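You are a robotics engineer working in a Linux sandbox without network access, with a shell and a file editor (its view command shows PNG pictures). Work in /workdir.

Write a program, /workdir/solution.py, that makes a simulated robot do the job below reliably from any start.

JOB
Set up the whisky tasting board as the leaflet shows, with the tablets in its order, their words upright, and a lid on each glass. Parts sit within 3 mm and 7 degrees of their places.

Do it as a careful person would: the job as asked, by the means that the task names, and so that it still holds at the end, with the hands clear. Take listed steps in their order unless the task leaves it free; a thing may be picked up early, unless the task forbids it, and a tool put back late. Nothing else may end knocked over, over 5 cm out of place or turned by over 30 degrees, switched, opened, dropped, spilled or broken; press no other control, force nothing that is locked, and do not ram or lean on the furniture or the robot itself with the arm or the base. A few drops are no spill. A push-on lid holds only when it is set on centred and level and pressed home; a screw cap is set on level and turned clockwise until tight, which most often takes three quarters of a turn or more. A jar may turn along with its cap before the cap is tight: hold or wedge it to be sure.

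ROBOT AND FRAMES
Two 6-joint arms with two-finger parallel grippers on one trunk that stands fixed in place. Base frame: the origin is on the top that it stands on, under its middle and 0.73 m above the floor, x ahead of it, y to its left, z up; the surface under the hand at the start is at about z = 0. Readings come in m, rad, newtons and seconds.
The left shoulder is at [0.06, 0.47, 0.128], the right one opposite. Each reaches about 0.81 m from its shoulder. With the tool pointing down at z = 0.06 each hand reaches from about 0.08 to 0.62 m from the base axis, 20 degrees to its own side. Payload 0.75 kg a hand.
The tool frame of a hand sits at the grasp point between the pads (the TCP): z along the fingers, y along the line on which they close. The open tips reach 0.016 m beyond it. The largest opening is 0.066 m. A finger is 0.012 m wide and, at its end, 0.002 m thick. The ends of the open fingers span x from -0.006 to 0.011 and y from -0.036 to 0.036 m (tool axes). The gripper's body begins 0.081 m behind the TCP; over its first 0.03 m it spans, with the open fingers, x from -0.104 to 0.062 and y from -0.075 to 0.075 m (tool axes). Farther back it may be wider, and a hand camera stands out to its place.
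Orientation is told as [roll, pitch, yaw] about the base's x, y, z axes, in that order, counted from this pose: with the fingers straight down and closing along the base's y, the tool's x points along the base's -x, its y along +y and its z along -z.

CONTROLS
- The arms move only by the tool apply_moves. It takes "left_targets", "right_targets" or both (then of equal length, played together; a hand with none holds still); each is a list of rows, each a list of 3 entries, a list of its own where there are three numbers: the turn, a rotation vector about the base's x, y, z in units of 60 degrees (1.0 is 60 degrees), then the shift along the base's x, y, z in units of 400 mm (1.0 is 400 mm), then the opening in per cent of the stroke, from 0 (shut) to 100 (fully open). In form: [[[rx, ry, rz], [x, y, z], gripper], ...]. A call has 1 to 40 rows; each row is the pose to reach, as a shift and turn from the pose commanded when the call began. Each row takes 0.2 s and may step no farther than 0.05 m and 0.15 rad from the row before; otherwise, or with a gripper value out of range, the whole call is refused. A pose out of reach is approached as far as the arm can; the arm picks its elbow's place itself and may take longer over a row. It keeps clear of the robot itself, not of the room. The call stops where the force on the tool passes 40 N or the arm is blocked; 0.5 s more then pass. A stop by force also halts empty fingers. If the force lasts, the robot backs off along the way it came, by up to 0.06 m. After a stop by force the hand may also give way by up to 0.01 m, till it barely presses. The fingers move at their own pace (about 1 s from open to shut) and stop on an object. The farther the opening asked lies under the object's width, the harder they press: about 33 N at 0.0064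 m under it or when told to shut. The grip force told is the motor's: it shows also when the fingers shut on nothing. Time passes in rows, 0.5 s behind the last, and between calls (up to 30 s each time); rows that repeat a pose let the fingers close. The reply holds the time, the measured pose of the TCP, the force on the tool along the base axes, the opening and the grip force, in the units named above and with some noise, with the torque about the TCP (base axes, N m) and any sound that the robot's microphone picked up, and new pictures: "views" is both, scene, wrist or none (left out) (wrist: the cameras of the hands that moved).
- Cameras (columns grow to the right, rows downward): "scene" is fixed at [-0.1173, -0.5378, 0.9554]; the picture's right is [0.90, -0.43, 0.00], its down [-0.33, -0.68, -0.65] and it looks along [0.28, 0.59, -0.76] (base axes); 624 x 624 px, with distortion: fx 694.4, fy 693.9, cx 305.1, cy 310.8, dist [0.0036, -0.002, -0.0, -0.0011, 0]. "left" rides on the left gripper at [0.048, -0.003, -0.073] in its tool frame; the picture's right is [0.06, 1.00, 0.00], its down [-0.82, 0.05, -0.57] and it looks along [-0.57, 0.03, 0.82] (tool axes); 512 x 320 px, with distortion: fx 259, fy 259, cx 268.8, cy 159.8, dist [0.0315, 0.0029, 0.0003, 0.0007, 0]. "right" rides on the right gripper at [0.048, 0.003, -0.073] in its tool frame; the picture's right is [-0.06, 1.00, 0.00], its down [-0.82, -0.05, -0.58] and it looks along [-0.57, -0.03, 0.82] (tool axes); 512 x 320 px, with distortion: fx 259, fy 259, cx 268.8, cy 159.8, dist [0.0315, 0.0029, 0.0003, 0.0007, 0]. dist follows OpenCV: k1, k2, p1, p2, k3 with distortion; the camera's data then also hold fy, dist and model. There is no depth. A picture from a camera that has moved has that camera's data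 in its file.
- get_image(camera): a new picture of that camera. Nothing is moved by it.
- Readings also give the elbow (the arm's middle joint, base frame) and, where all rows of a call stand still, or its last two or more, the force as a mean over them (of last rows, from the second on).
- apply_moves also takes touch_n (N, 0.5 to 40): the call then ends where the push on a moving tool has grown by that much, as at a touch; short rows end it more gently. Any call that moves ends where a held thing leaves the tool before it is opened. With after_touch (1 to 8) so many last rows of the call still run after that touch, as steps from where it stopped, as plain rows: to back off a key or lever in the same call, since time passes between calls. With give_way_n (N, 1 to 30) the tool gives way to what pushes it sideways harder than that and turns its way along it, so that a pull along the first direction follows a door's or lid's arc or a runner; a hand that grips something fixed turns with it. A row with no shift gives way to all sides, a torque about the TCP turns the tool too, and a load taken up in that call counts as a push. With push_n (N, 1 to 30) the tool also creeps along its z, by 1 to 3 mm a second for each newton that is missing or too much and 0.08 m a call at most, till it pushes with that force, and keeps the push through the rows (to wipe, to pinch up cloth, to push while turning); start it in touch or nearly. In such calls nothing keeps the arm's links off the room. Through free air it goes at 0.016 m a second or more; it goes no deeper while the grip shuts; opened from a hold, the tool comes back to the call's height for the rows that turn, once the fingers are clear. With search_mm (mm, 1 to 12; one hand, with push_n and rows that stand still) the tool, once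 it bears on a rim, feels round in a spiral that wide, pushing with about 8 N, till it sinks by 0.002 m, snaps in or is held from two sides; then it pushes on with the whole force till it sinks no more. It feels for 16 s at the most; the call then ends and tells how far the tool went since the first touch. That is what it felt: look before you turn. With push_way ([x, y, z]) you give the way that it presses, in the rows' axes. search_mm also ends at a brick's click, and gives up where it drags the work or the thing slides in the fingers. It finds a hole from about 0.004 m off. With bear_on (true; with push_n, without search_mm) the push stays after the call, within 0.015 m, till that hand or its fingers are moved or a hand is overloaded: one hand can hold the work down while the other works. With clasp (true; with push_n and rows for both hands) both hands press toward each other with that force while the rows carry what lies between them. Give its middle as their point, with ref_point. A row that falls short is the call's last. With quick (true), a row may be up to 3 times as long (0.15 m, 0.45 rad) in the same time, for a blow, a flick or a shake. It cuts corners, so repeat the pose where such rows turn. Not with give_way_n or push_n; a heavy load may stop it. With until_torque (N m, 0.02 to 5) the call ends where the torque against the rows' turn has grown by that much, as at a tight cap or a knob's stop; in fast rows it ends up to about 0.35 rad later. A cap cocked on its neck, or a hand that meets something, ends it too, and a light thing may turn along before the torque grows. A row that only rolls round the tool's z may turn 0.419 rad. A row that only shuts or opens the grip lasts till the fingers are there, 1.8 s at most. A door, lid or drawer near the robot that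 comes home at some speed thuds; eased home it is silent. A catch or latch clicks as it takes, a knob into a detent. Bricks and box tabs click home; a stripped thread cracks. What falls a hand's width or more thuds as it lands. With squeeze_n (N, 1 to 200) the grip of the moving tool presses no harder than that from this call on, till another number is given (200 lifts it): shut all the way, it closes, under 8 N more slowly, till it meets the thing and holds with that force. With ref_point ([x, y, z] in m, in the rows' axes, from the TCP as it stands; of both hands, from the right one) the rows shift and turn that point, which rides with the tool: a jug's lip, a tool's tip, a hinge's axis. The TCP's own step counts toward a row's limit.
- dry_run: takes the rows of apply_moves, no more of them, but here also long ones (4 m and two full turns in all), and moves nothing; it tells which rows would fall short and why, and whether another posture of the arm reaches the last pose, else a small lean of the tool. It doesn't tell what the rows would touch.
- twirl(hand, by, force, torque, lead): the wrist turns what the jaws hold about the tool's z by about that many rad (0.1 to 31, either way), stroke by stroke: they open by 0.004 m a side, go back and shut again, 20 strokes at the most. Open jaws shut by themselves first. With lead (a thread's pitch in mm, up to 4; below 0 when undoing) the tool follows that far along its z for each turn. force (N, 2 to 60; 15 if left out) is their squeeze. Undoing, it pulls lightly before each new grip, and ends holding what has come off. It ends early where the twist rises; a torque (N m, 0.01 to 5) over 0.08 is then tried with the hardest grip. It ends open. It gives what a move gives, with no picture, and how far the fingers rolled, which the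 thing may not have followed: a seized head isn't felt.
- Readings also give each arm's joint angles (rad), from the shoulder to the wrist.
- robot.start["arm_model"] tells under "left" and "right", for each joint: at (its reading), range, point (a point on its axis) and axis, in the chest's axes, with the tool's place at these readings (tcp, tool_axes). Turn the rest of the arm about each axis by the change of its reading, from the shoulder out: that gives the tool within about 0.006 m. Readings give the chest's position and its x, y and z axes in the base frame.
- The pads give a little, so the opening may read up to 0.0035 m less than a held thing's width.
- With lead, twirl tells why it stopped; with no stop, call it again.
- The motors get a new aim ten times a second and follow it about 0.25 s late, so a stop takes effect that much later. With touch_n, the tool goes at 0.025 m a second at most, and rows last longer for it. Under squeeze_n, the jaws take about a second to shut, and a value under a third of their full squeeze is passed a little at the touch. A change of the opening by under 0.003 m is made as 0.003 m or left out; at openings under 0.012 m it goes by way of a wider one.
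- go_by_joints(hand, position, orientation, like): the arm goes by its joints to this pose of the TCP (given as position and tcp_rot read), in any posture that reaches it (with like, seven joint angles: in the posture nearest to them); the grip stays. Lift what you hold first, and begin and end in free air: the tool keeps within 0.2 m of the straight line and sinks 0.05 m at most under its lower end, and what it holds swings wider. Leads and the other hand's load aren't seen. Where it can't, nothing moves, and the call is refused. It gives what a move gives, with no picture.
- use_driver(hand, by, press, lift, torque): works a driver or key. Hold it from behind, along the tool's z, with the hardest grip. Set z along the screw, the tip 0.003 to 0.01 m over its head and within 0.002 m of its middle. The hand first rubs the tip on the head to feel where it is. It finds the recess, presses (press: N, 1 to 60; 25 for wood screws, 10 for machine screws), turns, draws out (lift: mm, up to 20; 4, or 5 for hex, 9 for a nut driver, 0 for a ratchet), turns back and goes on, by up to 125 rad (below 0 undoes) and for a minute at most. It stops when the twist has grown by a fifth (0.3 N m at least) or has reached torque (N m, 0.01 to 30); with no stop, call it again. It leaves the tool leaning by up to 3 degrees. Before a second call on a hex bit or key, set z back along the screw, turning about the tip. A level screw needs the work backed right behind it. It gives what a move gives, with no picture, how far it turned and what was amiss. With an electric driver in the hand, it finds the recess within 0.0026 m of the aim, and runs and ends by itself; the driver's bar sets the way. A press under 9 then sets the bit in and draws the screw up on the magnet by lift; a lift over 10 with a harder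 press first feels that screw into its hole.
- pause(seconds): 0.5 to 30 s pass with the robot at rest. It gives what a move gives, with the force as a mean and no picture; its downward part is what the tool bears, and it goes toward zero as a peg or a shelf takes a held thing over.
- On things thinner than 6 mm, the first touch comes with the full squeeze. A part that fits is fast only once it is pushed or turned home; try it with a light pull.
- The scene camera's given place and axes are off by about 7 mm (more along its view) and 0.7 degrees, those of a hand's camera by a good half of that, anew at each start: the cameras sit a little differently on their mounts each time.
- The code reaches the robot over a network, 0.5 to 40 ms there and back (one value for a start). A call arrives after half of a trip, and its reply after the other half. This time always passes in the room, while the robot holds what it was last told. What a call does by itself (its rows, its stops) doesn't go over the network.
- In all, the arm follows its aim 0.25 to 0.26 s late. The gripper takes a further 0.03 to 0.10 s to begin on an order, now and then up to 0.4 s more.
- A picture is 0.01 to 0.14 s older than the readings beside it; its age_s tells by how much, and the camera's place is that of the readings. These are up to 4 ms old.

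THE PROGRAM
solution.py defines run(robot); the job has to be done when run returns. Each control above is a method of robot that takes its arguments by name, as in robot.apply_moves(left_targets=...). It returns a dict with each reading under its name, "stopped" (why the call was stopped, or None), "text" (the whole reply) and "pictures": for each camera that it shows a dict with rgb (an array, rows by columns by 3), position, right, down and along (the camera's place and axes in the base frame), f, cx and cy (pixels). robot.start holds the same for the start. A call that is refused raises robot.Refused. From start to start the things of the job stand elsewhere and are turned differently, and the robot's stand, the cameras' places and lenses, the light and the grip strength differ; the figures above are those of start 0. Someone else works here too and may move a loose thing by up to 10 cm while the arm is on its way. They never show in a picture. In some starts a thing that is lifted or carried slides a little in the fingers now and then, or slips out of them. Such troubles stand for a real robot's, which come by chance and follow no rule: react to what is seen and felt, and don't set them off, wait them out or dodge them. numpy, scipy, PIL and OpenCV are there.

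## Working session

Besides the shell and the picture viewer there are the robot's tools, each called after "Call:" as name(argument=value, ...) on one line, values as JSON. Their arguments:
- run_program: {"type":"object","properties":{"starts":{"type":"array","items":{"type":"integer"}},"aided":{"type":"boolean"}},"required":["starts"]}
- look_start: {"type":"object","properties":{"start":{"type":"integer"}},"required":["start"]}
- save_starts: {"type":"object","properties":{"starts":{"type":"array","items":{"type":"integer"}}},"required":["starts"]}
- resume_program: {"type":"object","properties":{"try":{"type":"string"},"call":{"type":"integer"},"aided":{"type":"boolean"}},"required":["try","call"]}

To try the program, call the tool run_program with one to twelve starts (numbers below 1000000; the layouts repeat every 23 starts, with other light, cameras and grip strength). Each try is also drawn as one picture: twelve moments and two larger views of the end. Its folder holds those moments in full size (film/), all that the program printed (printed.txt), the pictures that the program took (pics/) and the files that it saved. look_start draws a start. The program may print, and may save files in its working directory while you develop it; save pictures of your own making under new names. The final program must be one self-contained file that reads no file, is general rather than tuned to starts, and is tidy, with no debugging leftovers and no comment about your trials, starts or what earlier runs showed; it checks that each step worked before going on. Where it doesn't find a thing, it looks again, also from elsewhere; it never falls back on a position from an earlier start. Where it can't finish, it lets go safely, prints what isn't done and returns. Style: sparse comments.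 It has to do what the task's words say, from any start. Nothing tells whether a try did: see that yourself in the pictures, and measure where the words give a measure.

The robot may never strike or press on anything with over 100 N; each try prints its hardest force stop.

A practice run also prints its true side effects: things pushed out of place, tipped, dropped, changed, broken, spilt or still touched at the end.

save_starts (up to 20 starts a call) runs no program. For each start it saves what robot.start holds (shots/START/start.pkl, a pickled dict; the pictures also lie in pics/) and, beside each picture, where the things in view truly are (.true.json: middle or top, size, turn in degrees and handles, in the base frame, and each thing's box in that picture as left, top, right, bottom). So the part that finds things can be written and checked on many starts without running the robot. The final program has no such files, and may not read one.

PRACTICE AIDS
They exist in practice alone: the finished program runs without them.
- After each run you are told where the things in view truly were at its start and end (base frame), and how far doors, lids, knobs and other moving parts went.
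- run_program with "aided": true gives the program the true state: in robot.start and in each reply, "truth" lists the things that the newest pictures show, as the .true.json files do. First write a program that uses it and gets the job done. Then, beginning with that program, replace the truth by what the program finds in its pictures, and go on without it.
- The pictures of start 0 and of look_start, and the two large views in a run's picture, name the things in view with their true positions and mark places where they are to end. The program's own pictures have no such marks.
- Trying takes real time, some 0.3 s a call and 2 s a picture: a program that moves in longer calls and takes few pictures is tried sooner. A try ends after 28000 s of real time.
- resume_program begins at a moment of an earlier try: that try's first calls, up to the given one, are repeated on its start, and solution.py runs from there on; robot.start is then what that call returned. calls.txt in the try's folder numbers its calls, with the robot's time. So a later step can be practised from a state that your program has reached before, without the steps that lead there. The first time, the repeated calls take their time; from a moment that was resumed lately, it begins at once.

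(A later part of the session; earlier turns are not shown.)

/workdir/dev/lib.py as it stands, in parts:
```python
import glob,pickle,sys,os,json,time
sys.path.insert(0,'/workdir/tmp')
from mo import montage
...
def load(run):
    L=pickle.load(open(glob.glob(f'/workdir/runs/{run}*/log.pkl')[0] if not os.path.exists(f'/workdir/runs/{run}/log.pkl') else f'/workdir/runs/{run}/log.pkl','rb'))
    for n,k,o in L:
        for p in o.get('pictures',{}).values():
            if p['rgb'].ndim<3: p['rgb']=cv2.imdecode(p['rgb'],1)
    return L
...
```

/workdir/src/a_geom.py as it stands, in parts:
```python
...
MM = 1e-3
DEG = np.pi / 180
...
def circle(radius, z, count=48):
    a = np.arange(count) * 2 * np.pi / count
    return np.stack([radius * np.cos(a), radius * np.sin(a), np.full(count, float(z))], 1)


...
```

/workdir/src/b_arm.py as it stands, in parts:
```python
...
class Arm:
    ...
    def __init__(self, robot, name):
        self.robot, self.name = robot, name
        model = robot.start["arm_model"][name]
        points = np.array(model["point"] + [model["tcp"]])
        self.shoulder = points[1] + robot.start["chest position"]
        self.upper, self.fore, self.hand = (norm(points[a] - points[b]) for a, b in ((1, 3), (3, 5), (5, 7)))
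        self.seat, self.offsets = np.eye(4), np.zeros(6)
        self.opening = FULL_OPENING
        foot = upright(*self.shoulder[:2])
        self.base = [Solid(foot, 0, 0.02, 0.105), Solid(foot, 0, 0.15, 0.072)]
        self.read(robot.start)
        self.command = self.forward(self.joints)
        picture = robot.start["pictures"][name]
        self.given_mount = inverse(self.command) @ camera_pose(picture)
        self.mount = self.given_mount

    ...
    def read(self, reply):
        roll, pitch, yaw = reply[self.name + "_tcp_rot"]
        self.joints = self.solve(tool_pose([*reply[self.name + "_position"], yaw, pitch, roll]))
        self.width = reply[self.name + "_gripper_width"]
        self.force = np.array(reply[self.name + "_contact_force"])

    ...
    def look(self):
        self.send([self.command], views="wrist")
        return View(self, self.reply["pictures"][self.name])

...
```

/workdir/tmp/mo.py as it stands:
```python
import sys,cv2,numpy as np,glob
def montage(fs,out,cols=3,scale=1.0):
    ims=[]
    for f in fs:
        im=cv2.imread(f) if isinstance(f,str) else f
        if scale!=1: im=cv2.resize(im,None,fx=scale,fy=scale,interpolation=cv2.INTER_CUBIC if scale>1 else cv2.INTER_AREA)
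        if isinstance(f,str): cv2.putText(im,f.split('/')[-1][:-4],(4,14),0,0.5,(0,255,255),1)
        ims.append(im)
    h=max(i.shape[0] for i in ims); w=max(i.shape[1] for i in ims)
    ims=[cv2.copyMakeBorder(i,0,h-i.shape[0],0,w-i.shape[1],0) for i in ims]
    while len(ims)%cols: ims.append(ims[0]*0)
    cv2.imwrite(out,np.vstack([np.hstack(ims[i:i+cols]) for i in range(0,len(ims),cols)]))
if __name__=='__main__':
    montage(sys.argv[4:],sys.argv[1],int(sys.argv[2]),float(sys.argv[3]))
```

```bash
cd /workdir
grep -v "obstacle" runs/011_start3/notes.txt | cut -c1-200 | head -30; grep obstacle runs/011_start3/notes.txt | head -20; echo; grep -v "obstacle\|found?" runs/011_start0/notes.txt | cut -c1-150 | sed -n '8,75p'
```

```text
39 board guess 0.47690073 [0.35 0.18] 1.54
68 fingers left 1.00 94
68 fingers right 1.00 95
68 misfits 23 [2.15 4.69 5.88]
68 order ('yellow', 'red', 'blue') 0.95 [ 0.29 -0.66  0.73 -0.   -0.06  0.33]
68 tablet? yellow [ 303. -416.] 0.57333976 0.76
68 tablet? red [219. 199.] 0.579405 0.90
68 tablet? blue [219. 340.] 0.5696759 0.88
68 found? glass [225.  -8.] 0.60 0.75
68 found? glass [492. 427.] 0.60 0.60
68 found? glass [102. 193.] 0.59 0.70
68 found? lid [120. -74.] 0.59 0.76
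68 found? lid [249.  88.] 0.58 0.88
68 found? lid [63. 97.] 0.56 0.84
68 found? jug [147.  94.] 0.50 0.75
68 STATE yellow tablet[ 305 -421    6] red tablet[218 200   4] blue tablet[219 340   5] glass[226  -7   1] glass[492 427   2] glass[101 194   0] lid[120 -74  -1] lid[249  89  -1] lid[65 98  0] jug[146
Traceback (most recent call last):
  File "solution.py", line 1513, in run
    try: _run(_rec)
         ~~~~^^^^^^
  File "solution.py", line 1478, in run
    work.set_up()
    ~~~~~~~~~~~^^
  File "solution.py", line 1465, in set_up
    self.bring([t for t in things if t.tint == tint], board @ upright(x * MM, SLOT_ROW * MM, BOARD_TOP * MM - Tablet.depth))
    ~~~~~~~~~~^^^^^^^^^^^^^^^^^^^^^^^^^^^^^^^^^^^^^^^^^^^^^^^^^^^^^^^^^^^^^^^^^^^^^^^^^^^^^^^^^^^^^^^^^^^^^^^^^^^^^^^^^^^^^^
  File "solution.py", line 1457, in bring
    _, thing, plan = min(options, key=lambda option: option[0])
                     ~~~^^^^^^^^^^^^^^^^^^^^^^^^^^^^^^^^^^^^^^^
ValueError: min() iterable argument is empty
68 obstacle [ 159. -371.] [18. 18.] 0.04
68 obstacle [ 162.3 -374.6] [16.1   9.39] 0.07
68 obstacle [ 162.16 -375.14] [16.16  8.91] 0.11
68 obstacle [219. 271.] [36. 42.] 0.04
68 obstacle [224.15 271.61] [11.34 41.92] 0.07
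68 obstacle [ 285.  -237.5] [105.  84.] 0.04
68 obstacle [ 277.5 -230. ] [63. 84.] 0.07
68 obstacle [ 273. -221.] [60. 30.] 0.11
68 obstacle [ 303.  -372.5] [99. 96.] 0.04
68 obstacle [ 300.06 -354.08] [61.52 67.46] 0.07
68 obstacle [ 297.  -348.5] [51. 36.] 0.11
68 obstacle [ 421.5 -272. ] [18. 15.] 0.04

69 tablet? blue [213. 340.] 0.60742867 0.92
69 STATE yellow tablet[212 272   5] red tablet[213 202   6] blue tablet[211 342   4] glass[334 377   1] glass[ 414 -144    2] glass[449 465   2] lid[ 
69 BRING yellow tablet left 1.10
72 refit yellow tablet 0.98 48 [-0.  -0.   0.3  0.7  0.4 -0.8] 
73   near [-0.8 -0.6  0.2 -1.4  1.3 14.6]
74   near [-0.9 -0.6  0.1 -0.6  0.4  8.9]
75   near [-0.9 -0.6  0.1 -0.   0.4  5. ]
76   near [-0.8 -0.7  0.   0.4  0.1  1.3]
77 refit yellow tablet 1.00 41 [ 0.   0.  -0.5 -0.2  0.2  0.5] 
78 gripped 43.10 19.00 [-0.8 -0.7  0.   0.7  0.2  0.9]
79 in hand yellow tablet 1.00 37 [ 0.3 -6.8  0.2  1.4 -0.1  5.2] 
81 in hand yellow tablet 1.00 41 [ 0.   6.4  0.1 -1.2  0.  -5.1] 
83 in hand yellow tablet 1.00 41 [ 0.   0.  -0.1 -0.  -0.1  0.1] 
83 board 0.87 133 [ 0.  -0.1 -0.   0.3  0.3  0.2] 
84   lower 30.00 [-0.3 -0.2  0.2 -1.4  0.2 31.5] [-2.8  2.6 -0.3]
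85   lower 27.00 [ 0.2  0.4  0.  -1.6 -0.1 25.9] [-4.4  3.5  0.4]
86   lower 24.00 [-0.2 -0.3 -0.2  1.7 -1.4 25.3] [-2.2  1.7  1.7]
87 in hand yellow tablet 1.00 41 [ 0.1  0.3  0.2  0.1  0.1 -0.4] 
87 board 0.86 125 [ 0.1 -0.1  0.   0.5  0.1  0. ] 
88   lower 21.00 [-0.4 -0.5 -0.   3.5 -2.5 23.9] [ 1.3 -0.5  2.8]
89   lower 19.00 [-0.4 -0.4  0.1  0.2 -0.2 18.2] [ 1.6 -0.2  2.9]
90   lower 17.00 [-0.4 -0.5  0.1 -0.1  0.1 17.1] [ 1.5 -0.2  2.3]
91   lower 16.00 [-0.4 -0.4  0.1  0.2  0.2 16.4] [0.7 0.3 2.3]
92 in hand yellow tablet 1.00 41 [ 0. -0. -0.  0. -0.  0.] 
93   down [-0.5 -0.5  0.1  0.7 -0.6 14.5] [ 1.5 -0.7  2.4]
94   down [-0.5 -0.6  0.1  1.1 -0.8 11.9] [ 2.1 -1.1  4.9]
95   down [-0.4 -0.6  0.1  0.5 -0.   8.9] [ 0.8 -0.2  2.6]
96   down [-0.4 -0.6  0.1  0.4  0.2  6.7] [ 0.9 -1.1  2.6]
97   down [-0.4 -0.6  0.   0.3 -0.1  4. ] [ 0.6 -0.9  1.9]
98   down [-0.4 -0.6  0.   0.   0.   1.2] [ 1.6 -1.1  2.9]
99   down [-0.4 -0.6  0.  -0.1 -0.2 -0.7] [ 1.  -1.6  5.9]
100   down [-0.4 -0.7  0.   0.3 -0.3 -1. ] [ 0.1  0.6 11.4]
101   down [-0.6 -0.9  0.1  1.1 -0.7 -1.7] [-0.5  0.9 17. ]
102   down [-0.9 -1.2  0.1  2.5 -0.9 -2.4] [-0.4  1.4 19.4]
103 in hand yellow tablet 1.00 36 [ 1.8 -6.  -0.3 -0.   0.6  8.3] 
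104 released [-0.5 -0.7  0.1  0.1  0.8 -8.4]
106 refit yellow tablet 0.73 48 [-0.1 -0.1 -0.2  0.   0.4 -2. ] 
106 PLACED yellow tablet [ 0.8 -7.4 -0.5  3.   0.3  3.9]
106 BRING red tablet left 0.66
108 refit red tablet 0.96 48 [-0.  -0.   0.2  0.4  0.3 -1.1] 
109   near [-0.6 -0.3  0.3 -1.1  1.2 13.8]
110   near [-0.7 -0.3  0.3 -0.2  0.2  9.1]
111   near [-0.6 -0.3  0.3  0.   0.3  5. ]
112   near [-0.6 -0.3  0.2  0.2  0.1  1.2]
113 refit red tablet 1.00 42 [-0.   0.  -0.1  0.1 -0.1  0.2] 
114 gripped 43.10 19.60 [-0.5 -0.4  0.2  0.1 -0.2 -0.3]
115 in hand red tablet 0.94 35 [ 0.3 -6.6  0.2  2.4  0.2  3.4] 
117 in hand red tablet 1.00 40 [-0.2  6.4  0.1 -1.7 -0.6 -4.2] 
119 in hand red tablet 1.00 40 [ 0.   0.2 -0.   0.1  0.1 -0.2] 
119 board 0.92 153 [0.  0.  0.  0.3 0.2 0.5] 
120   lower 30.00 [-0.1 -0.2 -0.   0.   1.3 30.2] [-0.1  0.9  2.1]
121   lower 27.00 [-0.1 -0.3  0.1  0.9  0.2 27.3] [ 0.1 -0.6  2.4]
122   lower 24.00 [-0.2 -0.3  0.2  0.9 -0.  24.7] [ 1.1 -0.7  2.7]
123 in hand red tablet 0.95 44 [-1.6  7.5 -0.4 -2.1 -0.3 -4.4] 
123 board 0.94 126 [-0.1 -0.1  0.   0.2  0.1  0.3] 
124   lower 21.00 [-1.7  7.3 -0.2 -1.2 -0.1 19.6] [ 1.  -0.8  2.5]
125   lower 19.00 [-1.6  7.4 -0.2 -1.2 -0.1 18.9] [ 0.1 -0.2  2.6]
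126   lower 17.00 [-1.7  7.3 -0.2 -0.7 -0.6 17.5] [ 0.4 -0.9  3. ]
127   lower 16.00 [-1.7  7.3 -0.2  0.2 -0.5 15.4] [ 0.7 -0.6  2.6]
128 in hand red tablet 0.95 44 [ 0.2 -1.4  0.1  0.6 -0.1  0.6] 
129   down [-0.7  8.4 -0.2 -2.4  3.3  9.8] [-3.5  2.1  0. ]
130   down [-0.5  8.5 -0.1 -2.6  3.4  8.3] [-4.6  4.5  4.3]
131   down [-0.7  8.4 -0.1 -1.4  2.2  8.3] [-5.9  7.5  7.5]
132   down [-0.9  8.5 -0.2 -0.6 -0.   2.2] [-3.1  2.   1.5]
133   down [-1.2  8.2 -0.1  0.7 -1.8  1.5] [-2.1  2.7  4.3]
134   down [-1.4  8.1 -0.1  1.3 -2.6  0.8] [-0.8  1.   3.8]
135   down [-1.5  8.1 -0.1  1.7 -2.8 -2.4] [-0.1  1.1  3.2]
136   down [-1.6  8.  -0.1  1.7 -3.2 -4.4] [ 0.1 -0.6  3. ]
```

View /workdir/runs/011_start0/film.png

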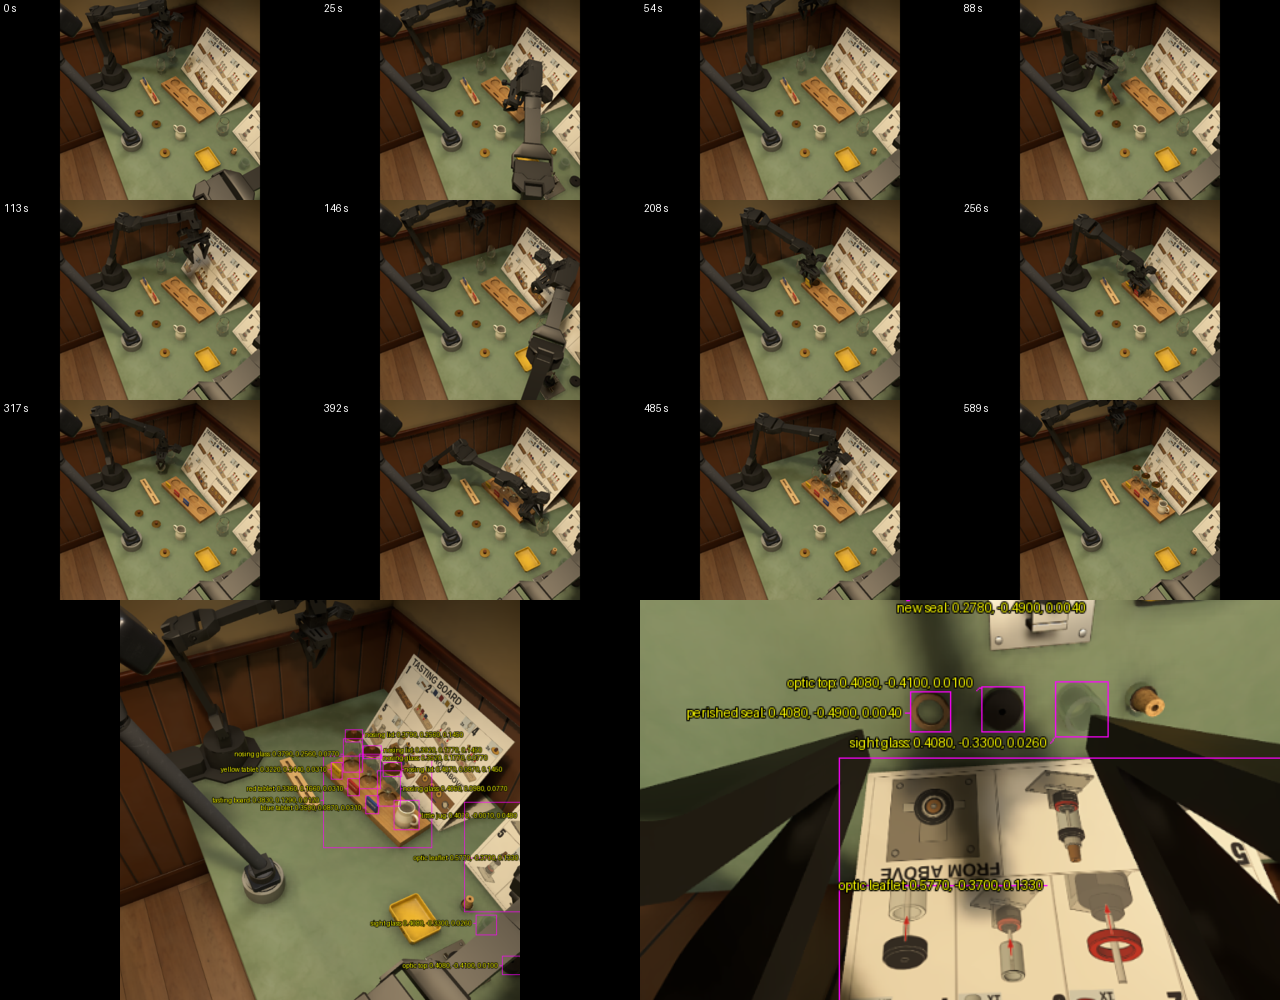

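```bash
cd /workdir && cat > dev/show.py <<'E'
"""show.py RUN [-s scale] [-c cols] [-z x0,y0,x1,y1] [-r] calls... : pictures with the fitted outlines"""
import sys,pickle,cv2,numpy as np,argparse
sys.path.insert(0,'/workdir/tmp');from mo import montage
p=argparse.ArgumentParser();p.add_argument('run');p.add_argument('calls',type=int,nargs='+');p.add_argument('-s',type=float,default=1.2);p.add_argument('-c',type=int,default=3);p.add_argument('-z');p.add_argument('-r',action='store_true');p.add_argument('-g',type=float,default=1.25)
a=p.parse_args();L=pickle.load(open(f'/workdir/runs/{a.run}/log.pkl','rb'));M=pickle.load(open(f'/workdir/runs/{a.run}/marks.pkl','rb'))[0];ims=[]
z=list(map(int,a.z.split(','))) if a.z else [0,0,512,320]
for c in a.calls:
    for h,pic in L[c][2].get('pictures',{}).items():
        im=np.clip(cv2.imdecode(pic['rgb'],1)[...,::-1]*a.g,0,255).astype(np.uint8)[z[1]:z[3],z[0]:z[2]];im=cv2.resize(im,None,fx=a.s,fy=a.s,interpolation=cv2.INTER_CUBIC)
        for k,(i,n,uv,_) in enumerate([m for m in M if m[0]==c and m[1]==h and not a.r]):
            for u in uv: cv2.circle(im,tuple((((u-z[:2]+.5)*a.s-.5)*16).astype(int)),16,[(255,0,255),(255,255,0),(0,255,0),(0,0,255)][k%4],-1,cv2.LINE_AA,4)
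        cv2.putText(im,str(c),(3,14),0,.5,(0,255,255));ims.append(im)
montage(ims,'/workdir/tmp/a.png',a.c)
E
python3 dev/show.py 011_start0 72 77 79 81 87 92 103 106 123 -s 1.25; grep -v "obstacle\|found?\|near\|lower\|down" runs/011_start0/notes.txt | cut -c1-120 | sed -n '36,200p'
```

```text
141 in hand red tablet 0.90 41 [  2.  -10.8  -0.3   6.2   0.4   4.1] 
142 released [ -1.7   8.1  -0.    0.5   0.  -13.5]
144 refit red tablet 0.90 48 [-0.1  0.1  0.  -3.5 -0.3  2. ] 
144 PLACED red tablet [-0.3 -3.4 -0.3  5.2 -2.  -1.3]
144 BRING blue tablet left 1.27
146 refit blue tablet 0.98 48 [-0.1 -0.  -1.2 -0.2  0.4  0.1] 
151 refit blue tablet 1.00 42 [ 0.1 -0.1  1.3 -0.1  0.1  0.6] 
152 gripped 43.10 17.80 [ 0.4  0.5  0.  -0.8  0.1  0.5]
153 in hand blue tablet 0.87 42 [-0.1 -0.7  0.1  2.   0.8  1.3] 
155 in hand blue tablet 1.00 42 [-0.2 -0.9 -0.1 -1.3 -0.6 -1.7] 
157 in hand blue tablet 1.00 43 [ 0.  -0.  -0.  -0.  -0.  -0.1] 
157 board 0.91 54 [ 0.   0.   0.2  2.3 -1.7  0.4] 
161 in hand blue tablet 1.00 43 [ 0.1 -0.3 -0.   0.1  0.  -0.1] 
161 board 0.88 44 [ 0.  -0.   0.2  2.6 -2.2 -0.2] 
166 in hand blue tablet 1.00 43 [0.  0.1 0.1 0.  0.1 0.1] 
180 in hand blue tablet 0.77 43 [-0.1  0.2  1.4 -1.8 -0.9 -1.3] 
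181 released [-1.6 -1.5 -0.1  0.1 -0.4 -6.8]
183 refit blue tablet 0.98 48 [ 0.2  0.  -0.   1.8  0.7  0.8] 
183 PLACED blue tablet [-1.7 -1.6  1.7  3.  -3.3 -1.7]
183 BRING glass left 0.02
185 refit glass 0.90 86 [ 0.  -0.1  0.   0.6 -0.2  0.3] 
190 refit glass 0.88 77 [-0.1 -0.3 -0.   0.4 -0.1 -0.3] 
191 gripped 54.60 9.40 [-0.6  0.1 -0.1 -0.5  0.5 -0.3]
192 in hand glass 0.98 52 [-0.1 -0.1  0.   0.7 -0.3  0.2] 
194 in hand glass 1.00 51 [-0.1 -0.2  0.   0.2 -0.1  0. ] 
196 in hand glass 1.00 50 [ 0.1 -0.1  0.   0.4  0.1 -0.1] 
196 board 1.00 51 [-0.1  0.   0.2  2.9 -2.  -0. ] 
200 in hand glass 0.95 50 [ 0.  -0.   0.   0.   0.1  0. ] 
200 board 0.98 54 [-0.1  0.   0.2  2.9 -1.8  0.2] 
205 in hand glass 0.98 50 [-0.1 -0.1 -0.   0.1 -0.1  0. ] 
214 in hand glass 0.90 50 [ 0.9  0.5 -0.  -0.9  1.2  0.4] 
215 released [-1.1 -1.2  0.2  1.2 -1.3 -6.2]
217 refit glass 0.91 86 [-0.2  0.1 -0.3 -0.4 -0.4 -0.2] 
217 PLACED glass [-0.4 -0.5  0.1  2.8 -2.6 -2.9]
217 BRING glass left 0.03
219 refit glass 0.83 86 [ 0.2 -0.1  0.   0.2  0.6  0.1] 
224 refit glass 0.66 73 [-0.2 -0.4 -0.2  0.9 -0.3  0.1] 
225 gripped 55.20 9.70 [-0.5  0.3  0.2 -0.2  0.1 -1.3]
226 in hand glass 0.84 44 [ 0.4  0.2 -0.  -0.8  0.9  0.4] 
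228 in hand glass 0.82 44 [-1.  -0.8  0.   1.8 -2.5 -0.4] 
230 in hand glass 1.00 44 [ 0.3 -0.1  0.   0.2  0.6  0. ] 
230 board 1.00 21 [ 0.  -0.   0.2  2.   0.4 -0. ] 
234 in hand glass 1.00 44 [-0.1 -0.  -0.   0.1 -0.3 -0. ] 
234 board 1.00 21 [-0.   0.   0.1  2.4 -1.7 -0.1] 
239 in hand glass 0.95 44 [-0.   0.1 -0.  -0.2  0.1  0. ] 
248 in hand glass 0.33 55 [-0.4  1.2  0.1  0.1 -0.  -2.5] 
249 released [-0.4 -0.7 -0.2 -2.  -0.8 -9.6]
251 refit glass 0.33 86 [-0.1  0.1 -0.2 -1.2 -4.5 -3.3] 
251 PLACED glass [ -1.4  -0.3  -0.1   2.3  -9.  -11.3]
251 BRING glass left 4.10
253 refit glass 0.65 96 [-0.2 -0.2  0.   1.7 -2.2 -0.8] 
258 refit glass 0.55 93 [-0.1 -0.3  0.1 -0.1 -0.4  0.8] 
259 gripped 53.90 9.80 [ 0.   0.4 -0.3  0.3 -0.1  1.1]
260 in hand glass 0.67 86 [ 1.   0.8  0.1 -1.1  2.6  0.4] 
262 in hand glass 0.64 85 [-0.7  0.1  0.3 -0.1 -1.7  0.1] 
264 in hand glass 0.75 86 [-0.1 -3.  -1.4  4.3 -0.6 -2.1] 
264 board 0.96 47 [-0.1 -0.   0.2  1.9 -0.4  0.3] 
268 in hand glass 0.67 86 [ 0.7  0.3 -0.2 -0.5  1.3  0.1] 
268 board 0.98 47 [-0.1 -0.   0.3  2.  -0.9  0.4] 
273 in hand glass 0.71 87 [ 0.2 -0.7 -0.4  0.8  0.1 -0.1] 
281 in hand glass 0.70 86 [ 0.9  0.3 -0.3 -0.2  1.4  0.3] 
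282 released [ 0.4 -0.3 -0.1  0.3  0.5 -9.2]
284 refit glass 0.66 96 [-0.3  0.1 -0.3  0.5 -0.9 -0.6] 
284 PLACED glass [-0.1 -0.4 -0.3  5.1 -2.8 -2.7]
284 BRING lid left 1.10
286 refit lid 1.00 69 [ 0.1 -0.1 -0.   0.3 -0.  -0.2] 
291 refit lid 1.00 56 [ 0.   0.1  0.   0.1 -0.1  0.2] 
292 gripped 14.60 19.30 [ 0.1  0.1 -0.   1.2 -0.4  0.5]
293 in hand lid 0.97 37 [-1.8 -2.  -0.   1.6 -0.9 -1.4] 
295 in hand lid 1.00 37 [-0.3 -0.2 -0.   0.3 -0.1 -0.3] 
297 in hand lid 1.00 36 [ 1.1  0.4  0.  -0.6 -0.   0.8] 
297 refit glass 0.33 3 [ 0. -0.  0. -0. -0. -0.] 
301 in hand lid 1.00 36 [ 0.7 -0.1  0.  -0.   0.1  0.2] 
301 refit glass 0.66 4 [ 0.   0.  -0.   1.8 -1.2 -0.1] 
306 in hand lid 0.97 36 [-0.4 -0.4  0.  -0.1  0.2  0.1] 
314 in hand lid 0.97 36 [-0.8 -1.3  0.1  0.3 -0.1 -0.1] 
315 released [ 0.4 -0.3 -0.  -0.6 -1.3 -4.6]
317 refit lid 0.97 70 [-0.   0.2 -0.3 -0.8  0.5 -2.1] 
317 PLACED lid [-0.5 -1.4 -0.1  3.2 -3.5 -9. ]
317 BRING lid left 0.45
319 refit lid 1.00 69 [ 0.1 -0.4 -0.   0.3 -0.3 -0.6] 
324 refit lid 0.87 55 [-0.1 -0.1 -0.1  0.  -0.5  0.4] 
325 gripped 14.60 19.00 [-0.7  0.1 -0.  -0.   0.  -0.5]
326 in hand lid 1.00 36 [-1.3 -1.3  0.   0.3 -0.6 -1.4] 
328 in hand lid 0.97 36 [ 0.   0.2 -0.  -0.3  0.   0.3] 
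330 in hand lid 1.00 36 [-1.6 -0.9  0.1  0.1 -0.3  0.3] 
330 refit glass 0.25 4 [ 0.  -0.   0.  -0.6 -1.3  0. ] 
334 in hand lid 0.97 36 [ 1.4  0.9 -0.  -0.1  0.2 -0.6] 
334 refit glass 0.47 16 [-0.   0.  -0.   0.6  0.9 -0. ] 
338 STOPPED left stopped in row 1 (left hand): the force on the tool passed its limit at 40 N (the readings are from aft
339 in hand lid 1.00 36 [-1.6 -0.9 -0.1  0.1 -0.2  0.7] 
343 in hand lid 1.00 36 [-1.6 -0.6 -0.1  0.  -0.3  0.6] 
344 released [-2.4 -4.3  0.2  4.5 -1.5 17.4]
346 refit lid 0.55 69 [-0.  -0.   0.3  1.1  2.1 -1.1] 
346 PLACED lid [-4.  -4.8  0.4  7.4 -4.7  5.9]
346 BRING lid left 2.37
348 refit lid 1.00 69 [ 0.1 -0.   0.   0.2 -0.4 -0.5] 
353 refit lid 0.96 56 [-0.  -0.1  0.   0.  -0.8 -0.6] 
354 gripped 14.60 16.90 [-0.1 -0.5  0.1  0.6  0.8 -0. ]
355 in hand lid 1.00 36 [-0.2  0.4  0.3  1.1 -1.  -0.3] 
357 in hand lid 1.00 37 [-0.2  0.4  0.2 -0.  -0.   0. ] 
359 in hand lid 0.97 37 [ 0.2 -0.1 -0.1 -0.1  0.1  0.3] 
359 refit glass 0.73 45 [-0.  -0.1  0.  -2.   1.6 -0. ] 
363 in hand lid 0.97 37 [ 0.3 -0.1 -0.1 -0.1  0.1  0.1] 
363 refit glass 0.47 7 [-0.   0.  -0.  -0.2 -0.1  0. ] 
368 in hand lid 0.97 36 [ 0.7  0.2 -0.  -0.2  0.2  0.5] 
376 in hand lid 0.95 37 [ 0.2 -0.4 -0.2  0.5 -0.3 -0.9] 
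377 released [-0.9 -1.8 -0.2  2.3 -0.5 -3.1]
379 refit lid 0.97 69 [-0.   0.2 -0.2 -1.4  0.4 -1. ] 
379 PLACED lid [-0.4 -1.4 -0.7  3.6 -3.1 -8.3]
379 BRING jug right 1.41
382 refit jug 0.94 96 [ 0.1 -0.2  0.3 -0.3  0.1 -0.1] 
387 refit jug 0.73 83 [-0.2  0.3  0.6 -0.5  0.  -0.5] 
388 gripped 46.80 19.60 [ 0.   0.3  0.4 -0.7  0.6  1.4]
389 in hand jug 0.77 69 [ 0.   0.7 -0.9 -1.4  0.1  0.1] 
391 in hand jug 0.86 70 [ 0.4  0.6  0.1 -0.7  0.4  0.1] 
393 in hand jug 0.83 69 [ 0.4  0.9  0.5 -1.1  0.4  0.3] 
393 board 0.83 19 [-0.   0.   0.1  2.2  1.8  0.3] 
397 in hand jug 0.84 69 [ 0.2  0.5  0.3 -0.5  0.1  0. ] 
397 board 1.00 15 [-0.  -0.   0.2  2.3  0.4  0.3] 
402 in hand jug 0.81 68 [ 0.5  0.2 -0.1 -0.2  0.5  0.1] 
406 in hand jug 0.82 70 [ 0.5  0.7  0.  -0.8  0.7 -0.1] 
407 released [0.3 0.4 0.2 0.6 3.  3.5]
409 refit jug 0.50 96 [-0.  -0.2  1.3 -0.3  0.4 -2.9] 
409 PLACED jug [0.3 0.9 1.8 2.  3.1 4.3]
```

View /workdir/tmp/a.png

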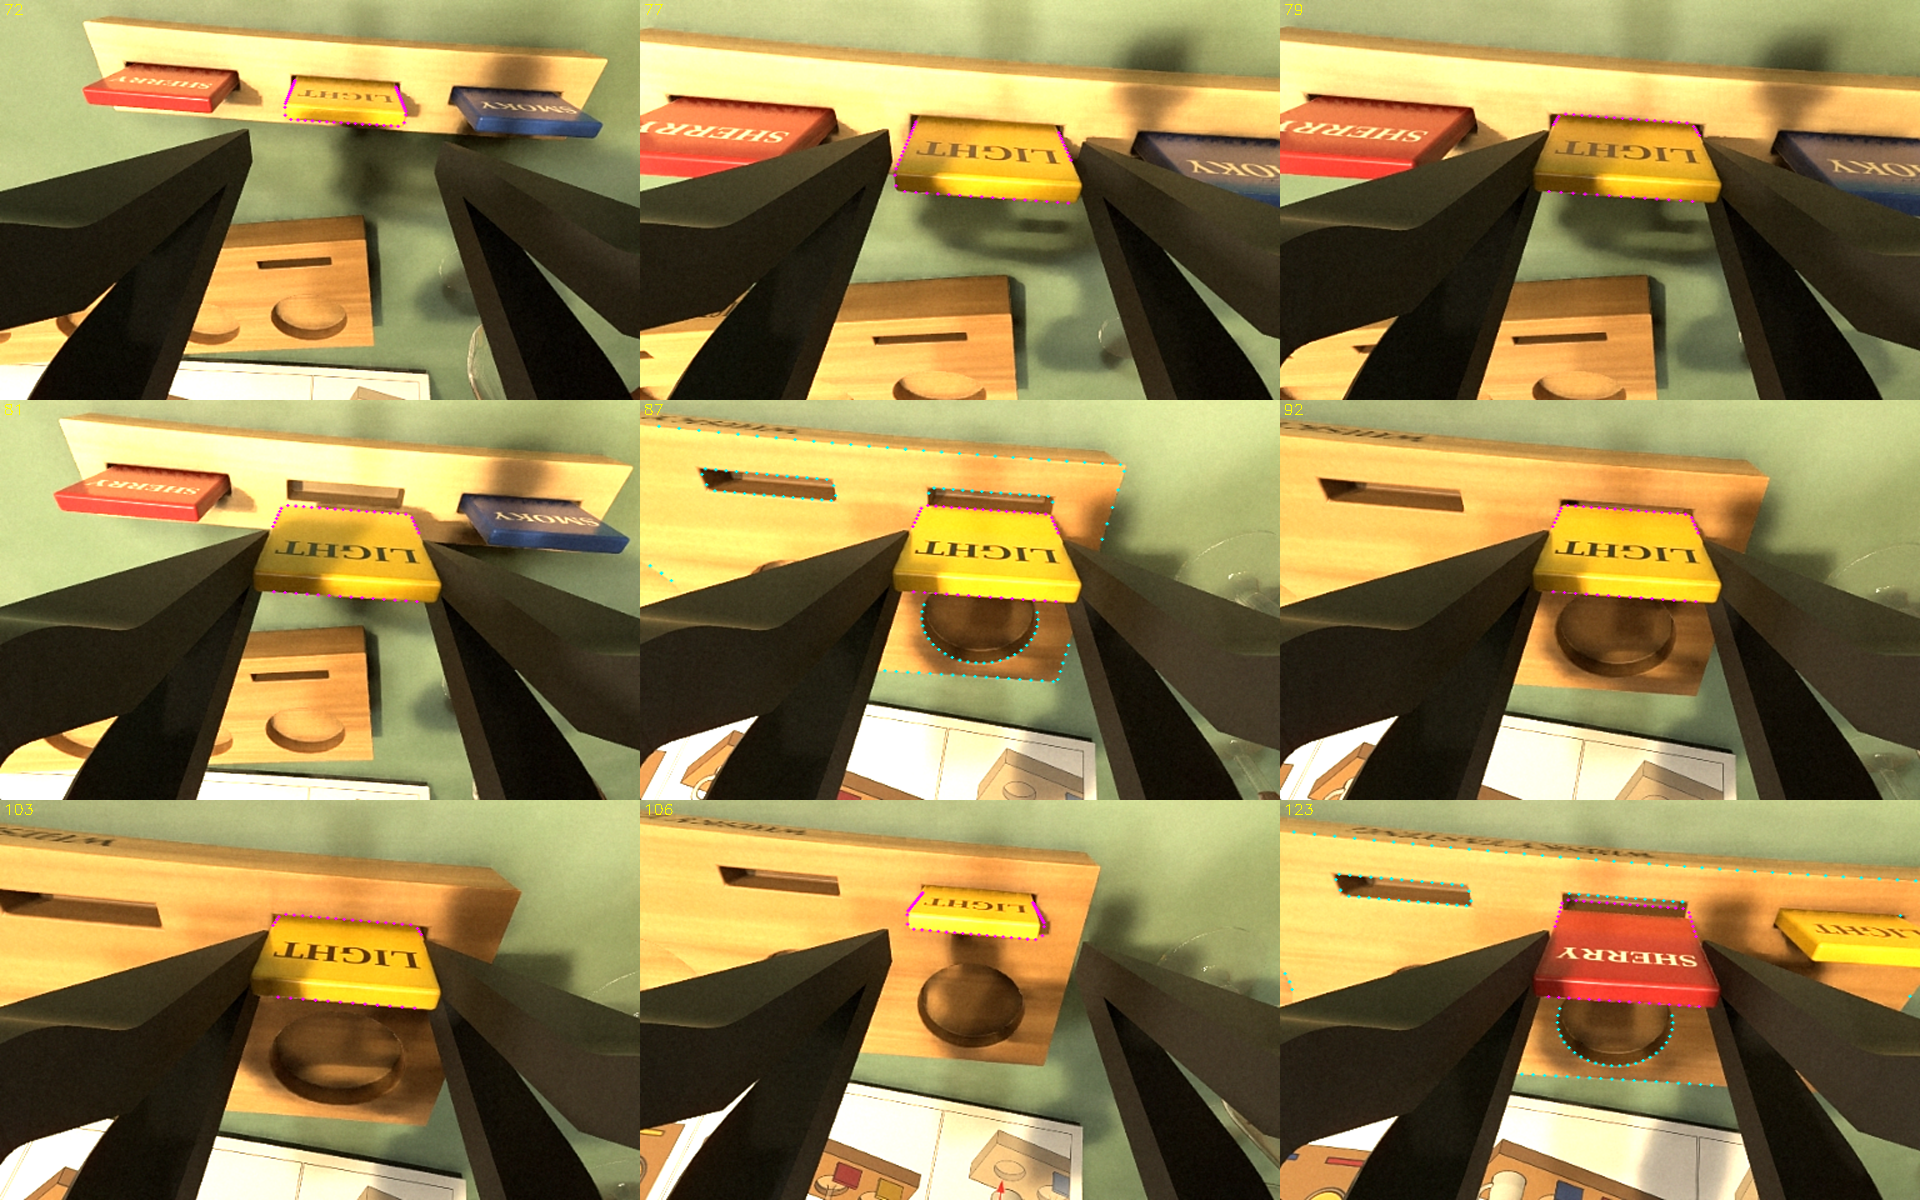

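```bash
cd /workdir && python3 dev/show.py 011_start0 185 190 194 200 248 251 262 268 284 -s 1.25; sed -n '/^239/,/^249/p;/^334 refit/,/^344/p;/^397 board/,/^407/p' runs/011_start0/notes.txt | cut -c1-100
```

```text
239 in hand glass 0.95 44 [-0.   0.1 -0.  -0.2  0.1  0. ] 
240   down [-0.  -0.6 -0.3 -0.1 -1.   7. ] [ 2.2 -2.   5.3]
241   down [-0.4 -1.2 -0.2  2.3 -2.1  5.7] [ 7.9 -5.7  9.7]
242   down [-0.5 -1.2 -0.2  3.4 -1.4  5.1] [ 8.2 -5.5 10.9]
243   down [-0.5 -1.5 -0.3  4.2 -1.6  3.7] [ 8.1 -3.6 10.8]
244   down [-0.1 -0.8 -0.1 -1.7  1.2 -3.3] [ 0.7 -0.8  4.5]
245   down [-0.1 -0.8 -0.1 -1.6  0.9 -3.4] [ 0.1 -0.2  5.6]
246   down [-0.3 -1.1 -0.1 -0.2 -0.3 -3.9] [ 3.7 -2.5  6.7]
247   down [-0.7 -1.3 -0.2  0.5 -2.  -4.6] [ 2.6 -4.2  8.3]
248 in hand glass 0.33 55 [-0.4  1.2  0.1  0.1 -0.  -2.5] 
249 released [-0.4 -0.7 -0.2 -2.  -0.8 -9.6]
334 refit glass 0.47 16 [-0.   0.  -0.   0.6  0.9 -0. ] 
335   lower 12.00 [ 0.8 -0.3  0.1  1.5 -3.5 17.6] [ 3.7 -3.2 16.4]
336   lower 10.00 [ 0.1 -1.3  0.2  2.9 -1.2 17.7] [ 6.2 -3.6 20.6]
337   lower 8.00 [-0.9 -2.5  0.2  3.3 -0.6 17.3] [ 7.5 -4.8 29.3]
338 STOPPED left stopped in row 1 (left hand): the force on the tool passed its limit at 40 N (the r
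338   lower 7.00 [-1.8 -3.6  0.2  3.3 -0.7 17.7] [-2.4  2.9  3.3]
339 in hand lid 1.00 36 [-1.6 -0.9 -0.1  0.1 -0.2  0.7] 
340   down [-1.8 -3.6  0.2  3.3 -0.7 17.7] [ 1.5 -1.1  4.7]
341   down [-2.1 -3.8  0.2  4.3 -1.7 17.8] [ 4.6 -3.9 10.1]
342   down [-2.4 -4.2  0.2  3.9 -1.4 17.7] [ 3.7 -2.8 13.3]
343 in hand lid 1.00 36 [-1.6 -0.6 -0.1  0.  -0.3  0.6] 
344 released [-2.4 -4.3  0.2  4.5 -1.5 17.4]
397 board 1.00 15 [-0.  -0.   0.2  2.3  0.4  0.3] 
398   lower 13.00 [-0.6  0.9 -0.  -0.9 -0.7  4.8] [7.8 8.  2.4]
399   lower 11.00 [-0.6  0.9 -0.  -0.8 -0.7  4.8] [ 5.6  6.4 -0.6]
400   lower 9.00 [-0.6  0.9 -0.  -0.8 -0.6  4.8] [-0.5 -1.9 -1.2]
401   lower 8.00 [-0.4  0.6 -0.1  0.1  0.6  6.8] [-5.  -7.  -2.4]
402 in hand jug 0.81 68 [ 0.5  0.2 -0.1 -0.2  0.5  0.1] 
403   down [-0.3  0.6  0.1  0.1  0.7  6.9] [-3.1 -4.2 -1.1]
404   down [-0.1  0.5  0.1  0.6  1.6  7.1] [-0.4 -0.7  0.3]
405   down [-0.2  0.4  0.2  0.8  1.6  7.1] [ 1.6 -0.3  3.5]
406 in hand jug 0.82 70 [ 0.5  0.7  0.  -0.8  0.7 -0.1] 
407 released [0.3 0.4 0.2 0.6 3.  3.5]
```

View /workdir/tmp/a.png

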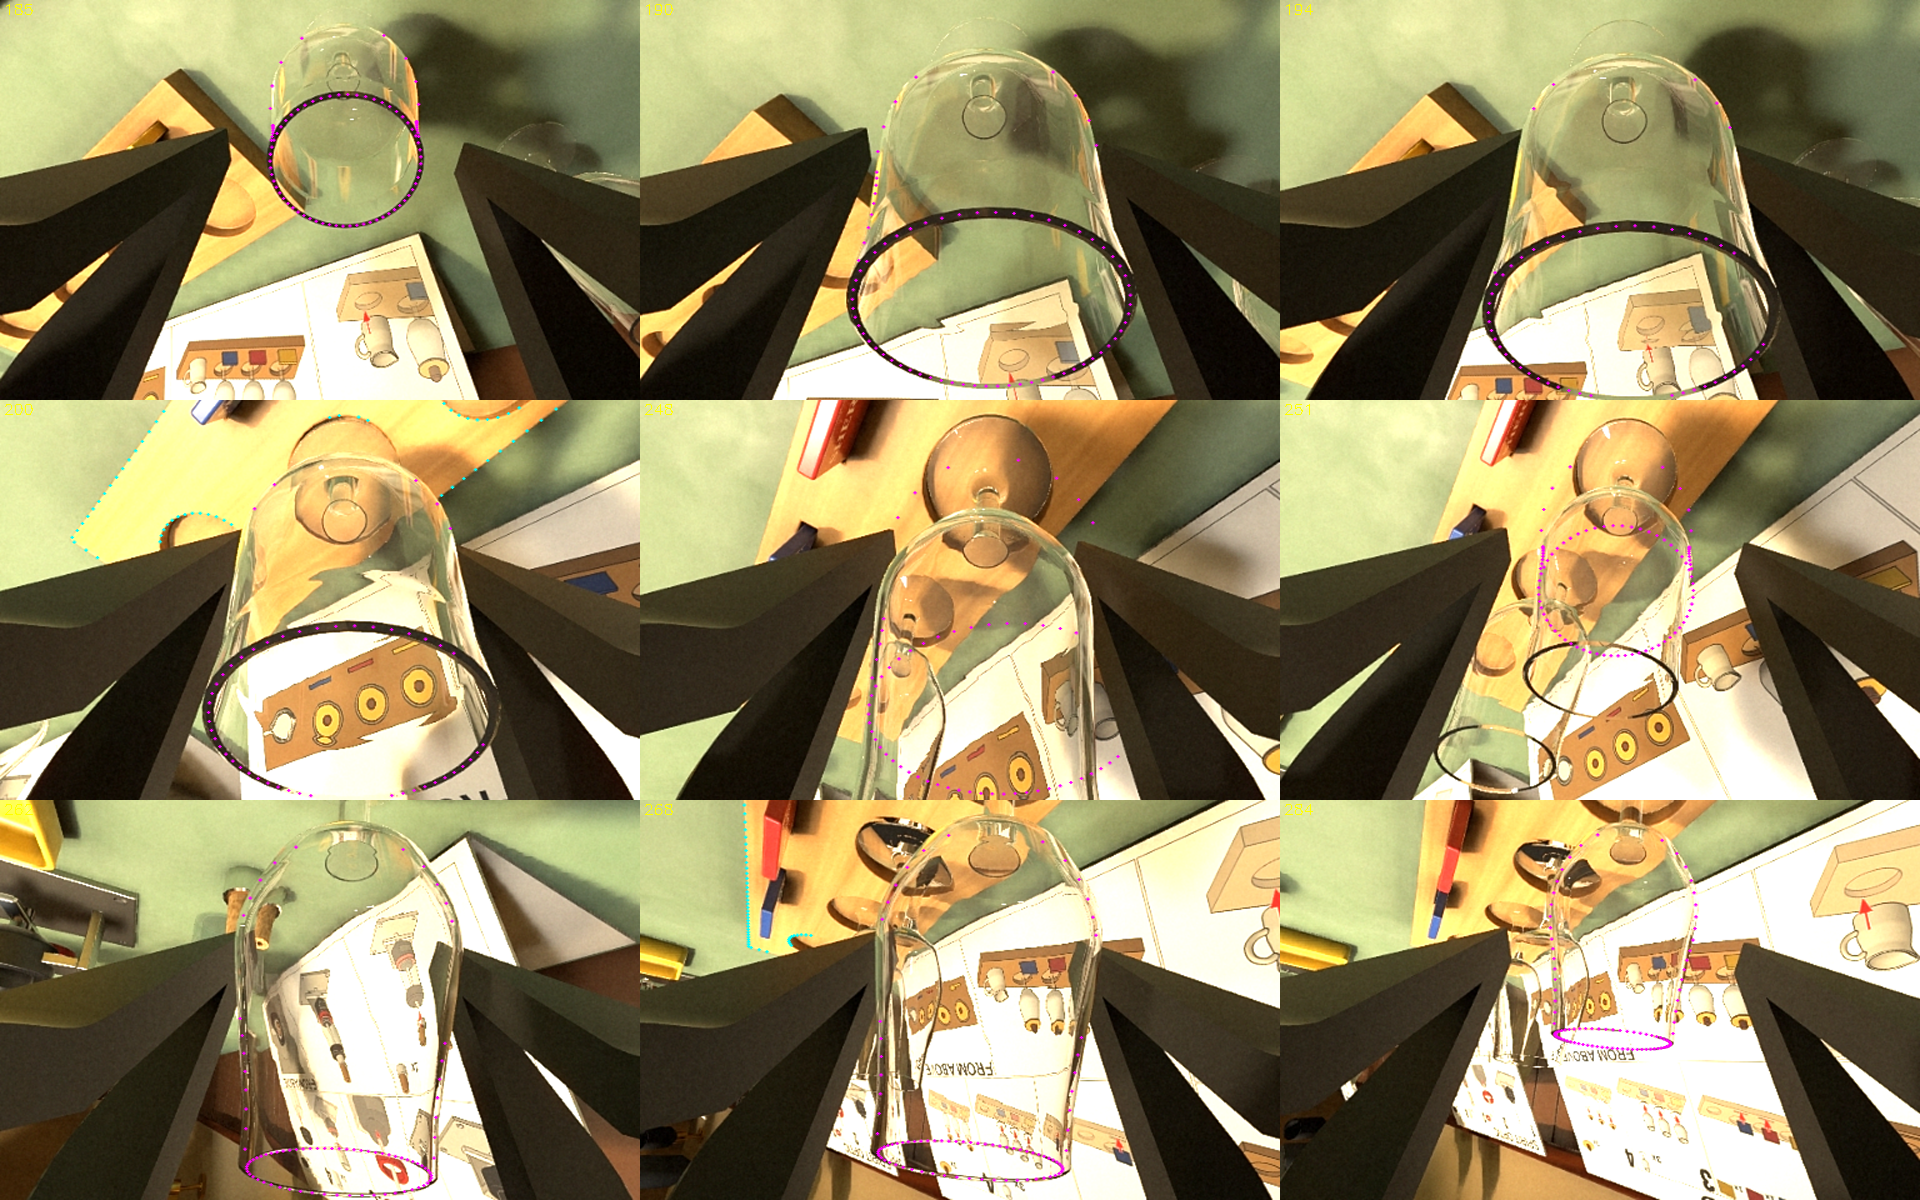

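```bash
cd /workdir && python3 dev/show.py 011_start0 219 226 239 291 295 301 317 382 397 -s 1.25; python3 - <<'E'
exec(open('dev/lib.py').read())
L=load('011_start0')
for i in (200,219,226,228,230,239,243,244,248,251): o=L[i][2];print(i,np.array(o['left_position'])/MM,np.array(o['left_tcp_rot'])/DEG,o['left_gripper_width'],o['left_grip_force'],[k for k in o if 'sound' in k], o.get('sound'))
print(L[244][2].keys())
E
sed -n '240,246p' runs/011_start0/calls.txt | cut -c1-400
```

```text
200 [407.8  94.3 120.5] [ -2.41  -0.92 -37.87] 0.0542 9.8 [] None
219 [454.7 458.  128.9] [ -0.52  -2.41 -48.3 ] 0.066 0.0 [] None
226 [454.5 457.5  83.7] [ -0.4   -1.6  -48.19] 0.0552 10.0 [] None
228 [452.4 456.9 107.1] [ -0.97  -1.32 -48.19] 0.0552 9.6 [] None
230 [390.  174.7 124. ] [ -2.29  -0.52 -52.2 ] 0.0552 10.2 [] None
239 [391.7 171.5 108. ] [ -1.6   -0.74 -52.71] 0.0552 10.0 [] None
243 [395.  171.4 103.8] [ -1.09  -1.72 -52.71] 0.0549 9.8 [] None
244 [390.1 173.6  96.7] [ -1.38  -0.92 -52.48] 0.0515 9.7 [] None
248 [391.9 170.8  94.7] [ -1.32  -2.01 -52.48] 0.0515 9.2 [] None
251 [390.5 173.6 132.1] [ -1.72  -0.92 -52.48] 0.066 0.0 [] None
dict_keys(['stopped', 'time_s', 'left_position', 'left_tcp_rot', 'left_contact_force', 'left_moment', 'left_gripper_width', 'left_grip_force', 'left_joint angles', 'left_elbow', 'right_position', 'right_tcp_rot', 'right_contact_force', 'right_moment', 'right_gripper_width', 'right_grip_force', 'right_joint angles', 'right_elbow', "left joints allow a turn about the tool's z of", 'chest position', 'chest axes', 'pictures'])
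240 375.5 s apply_moves
241 376.2 s apply_moves
242 376.9 s apply_moves
243 378.1 s apply_moves
244 379.4 s apply_moves
245 380.1 s apply_moves
246 380.8 s apply_moves
```

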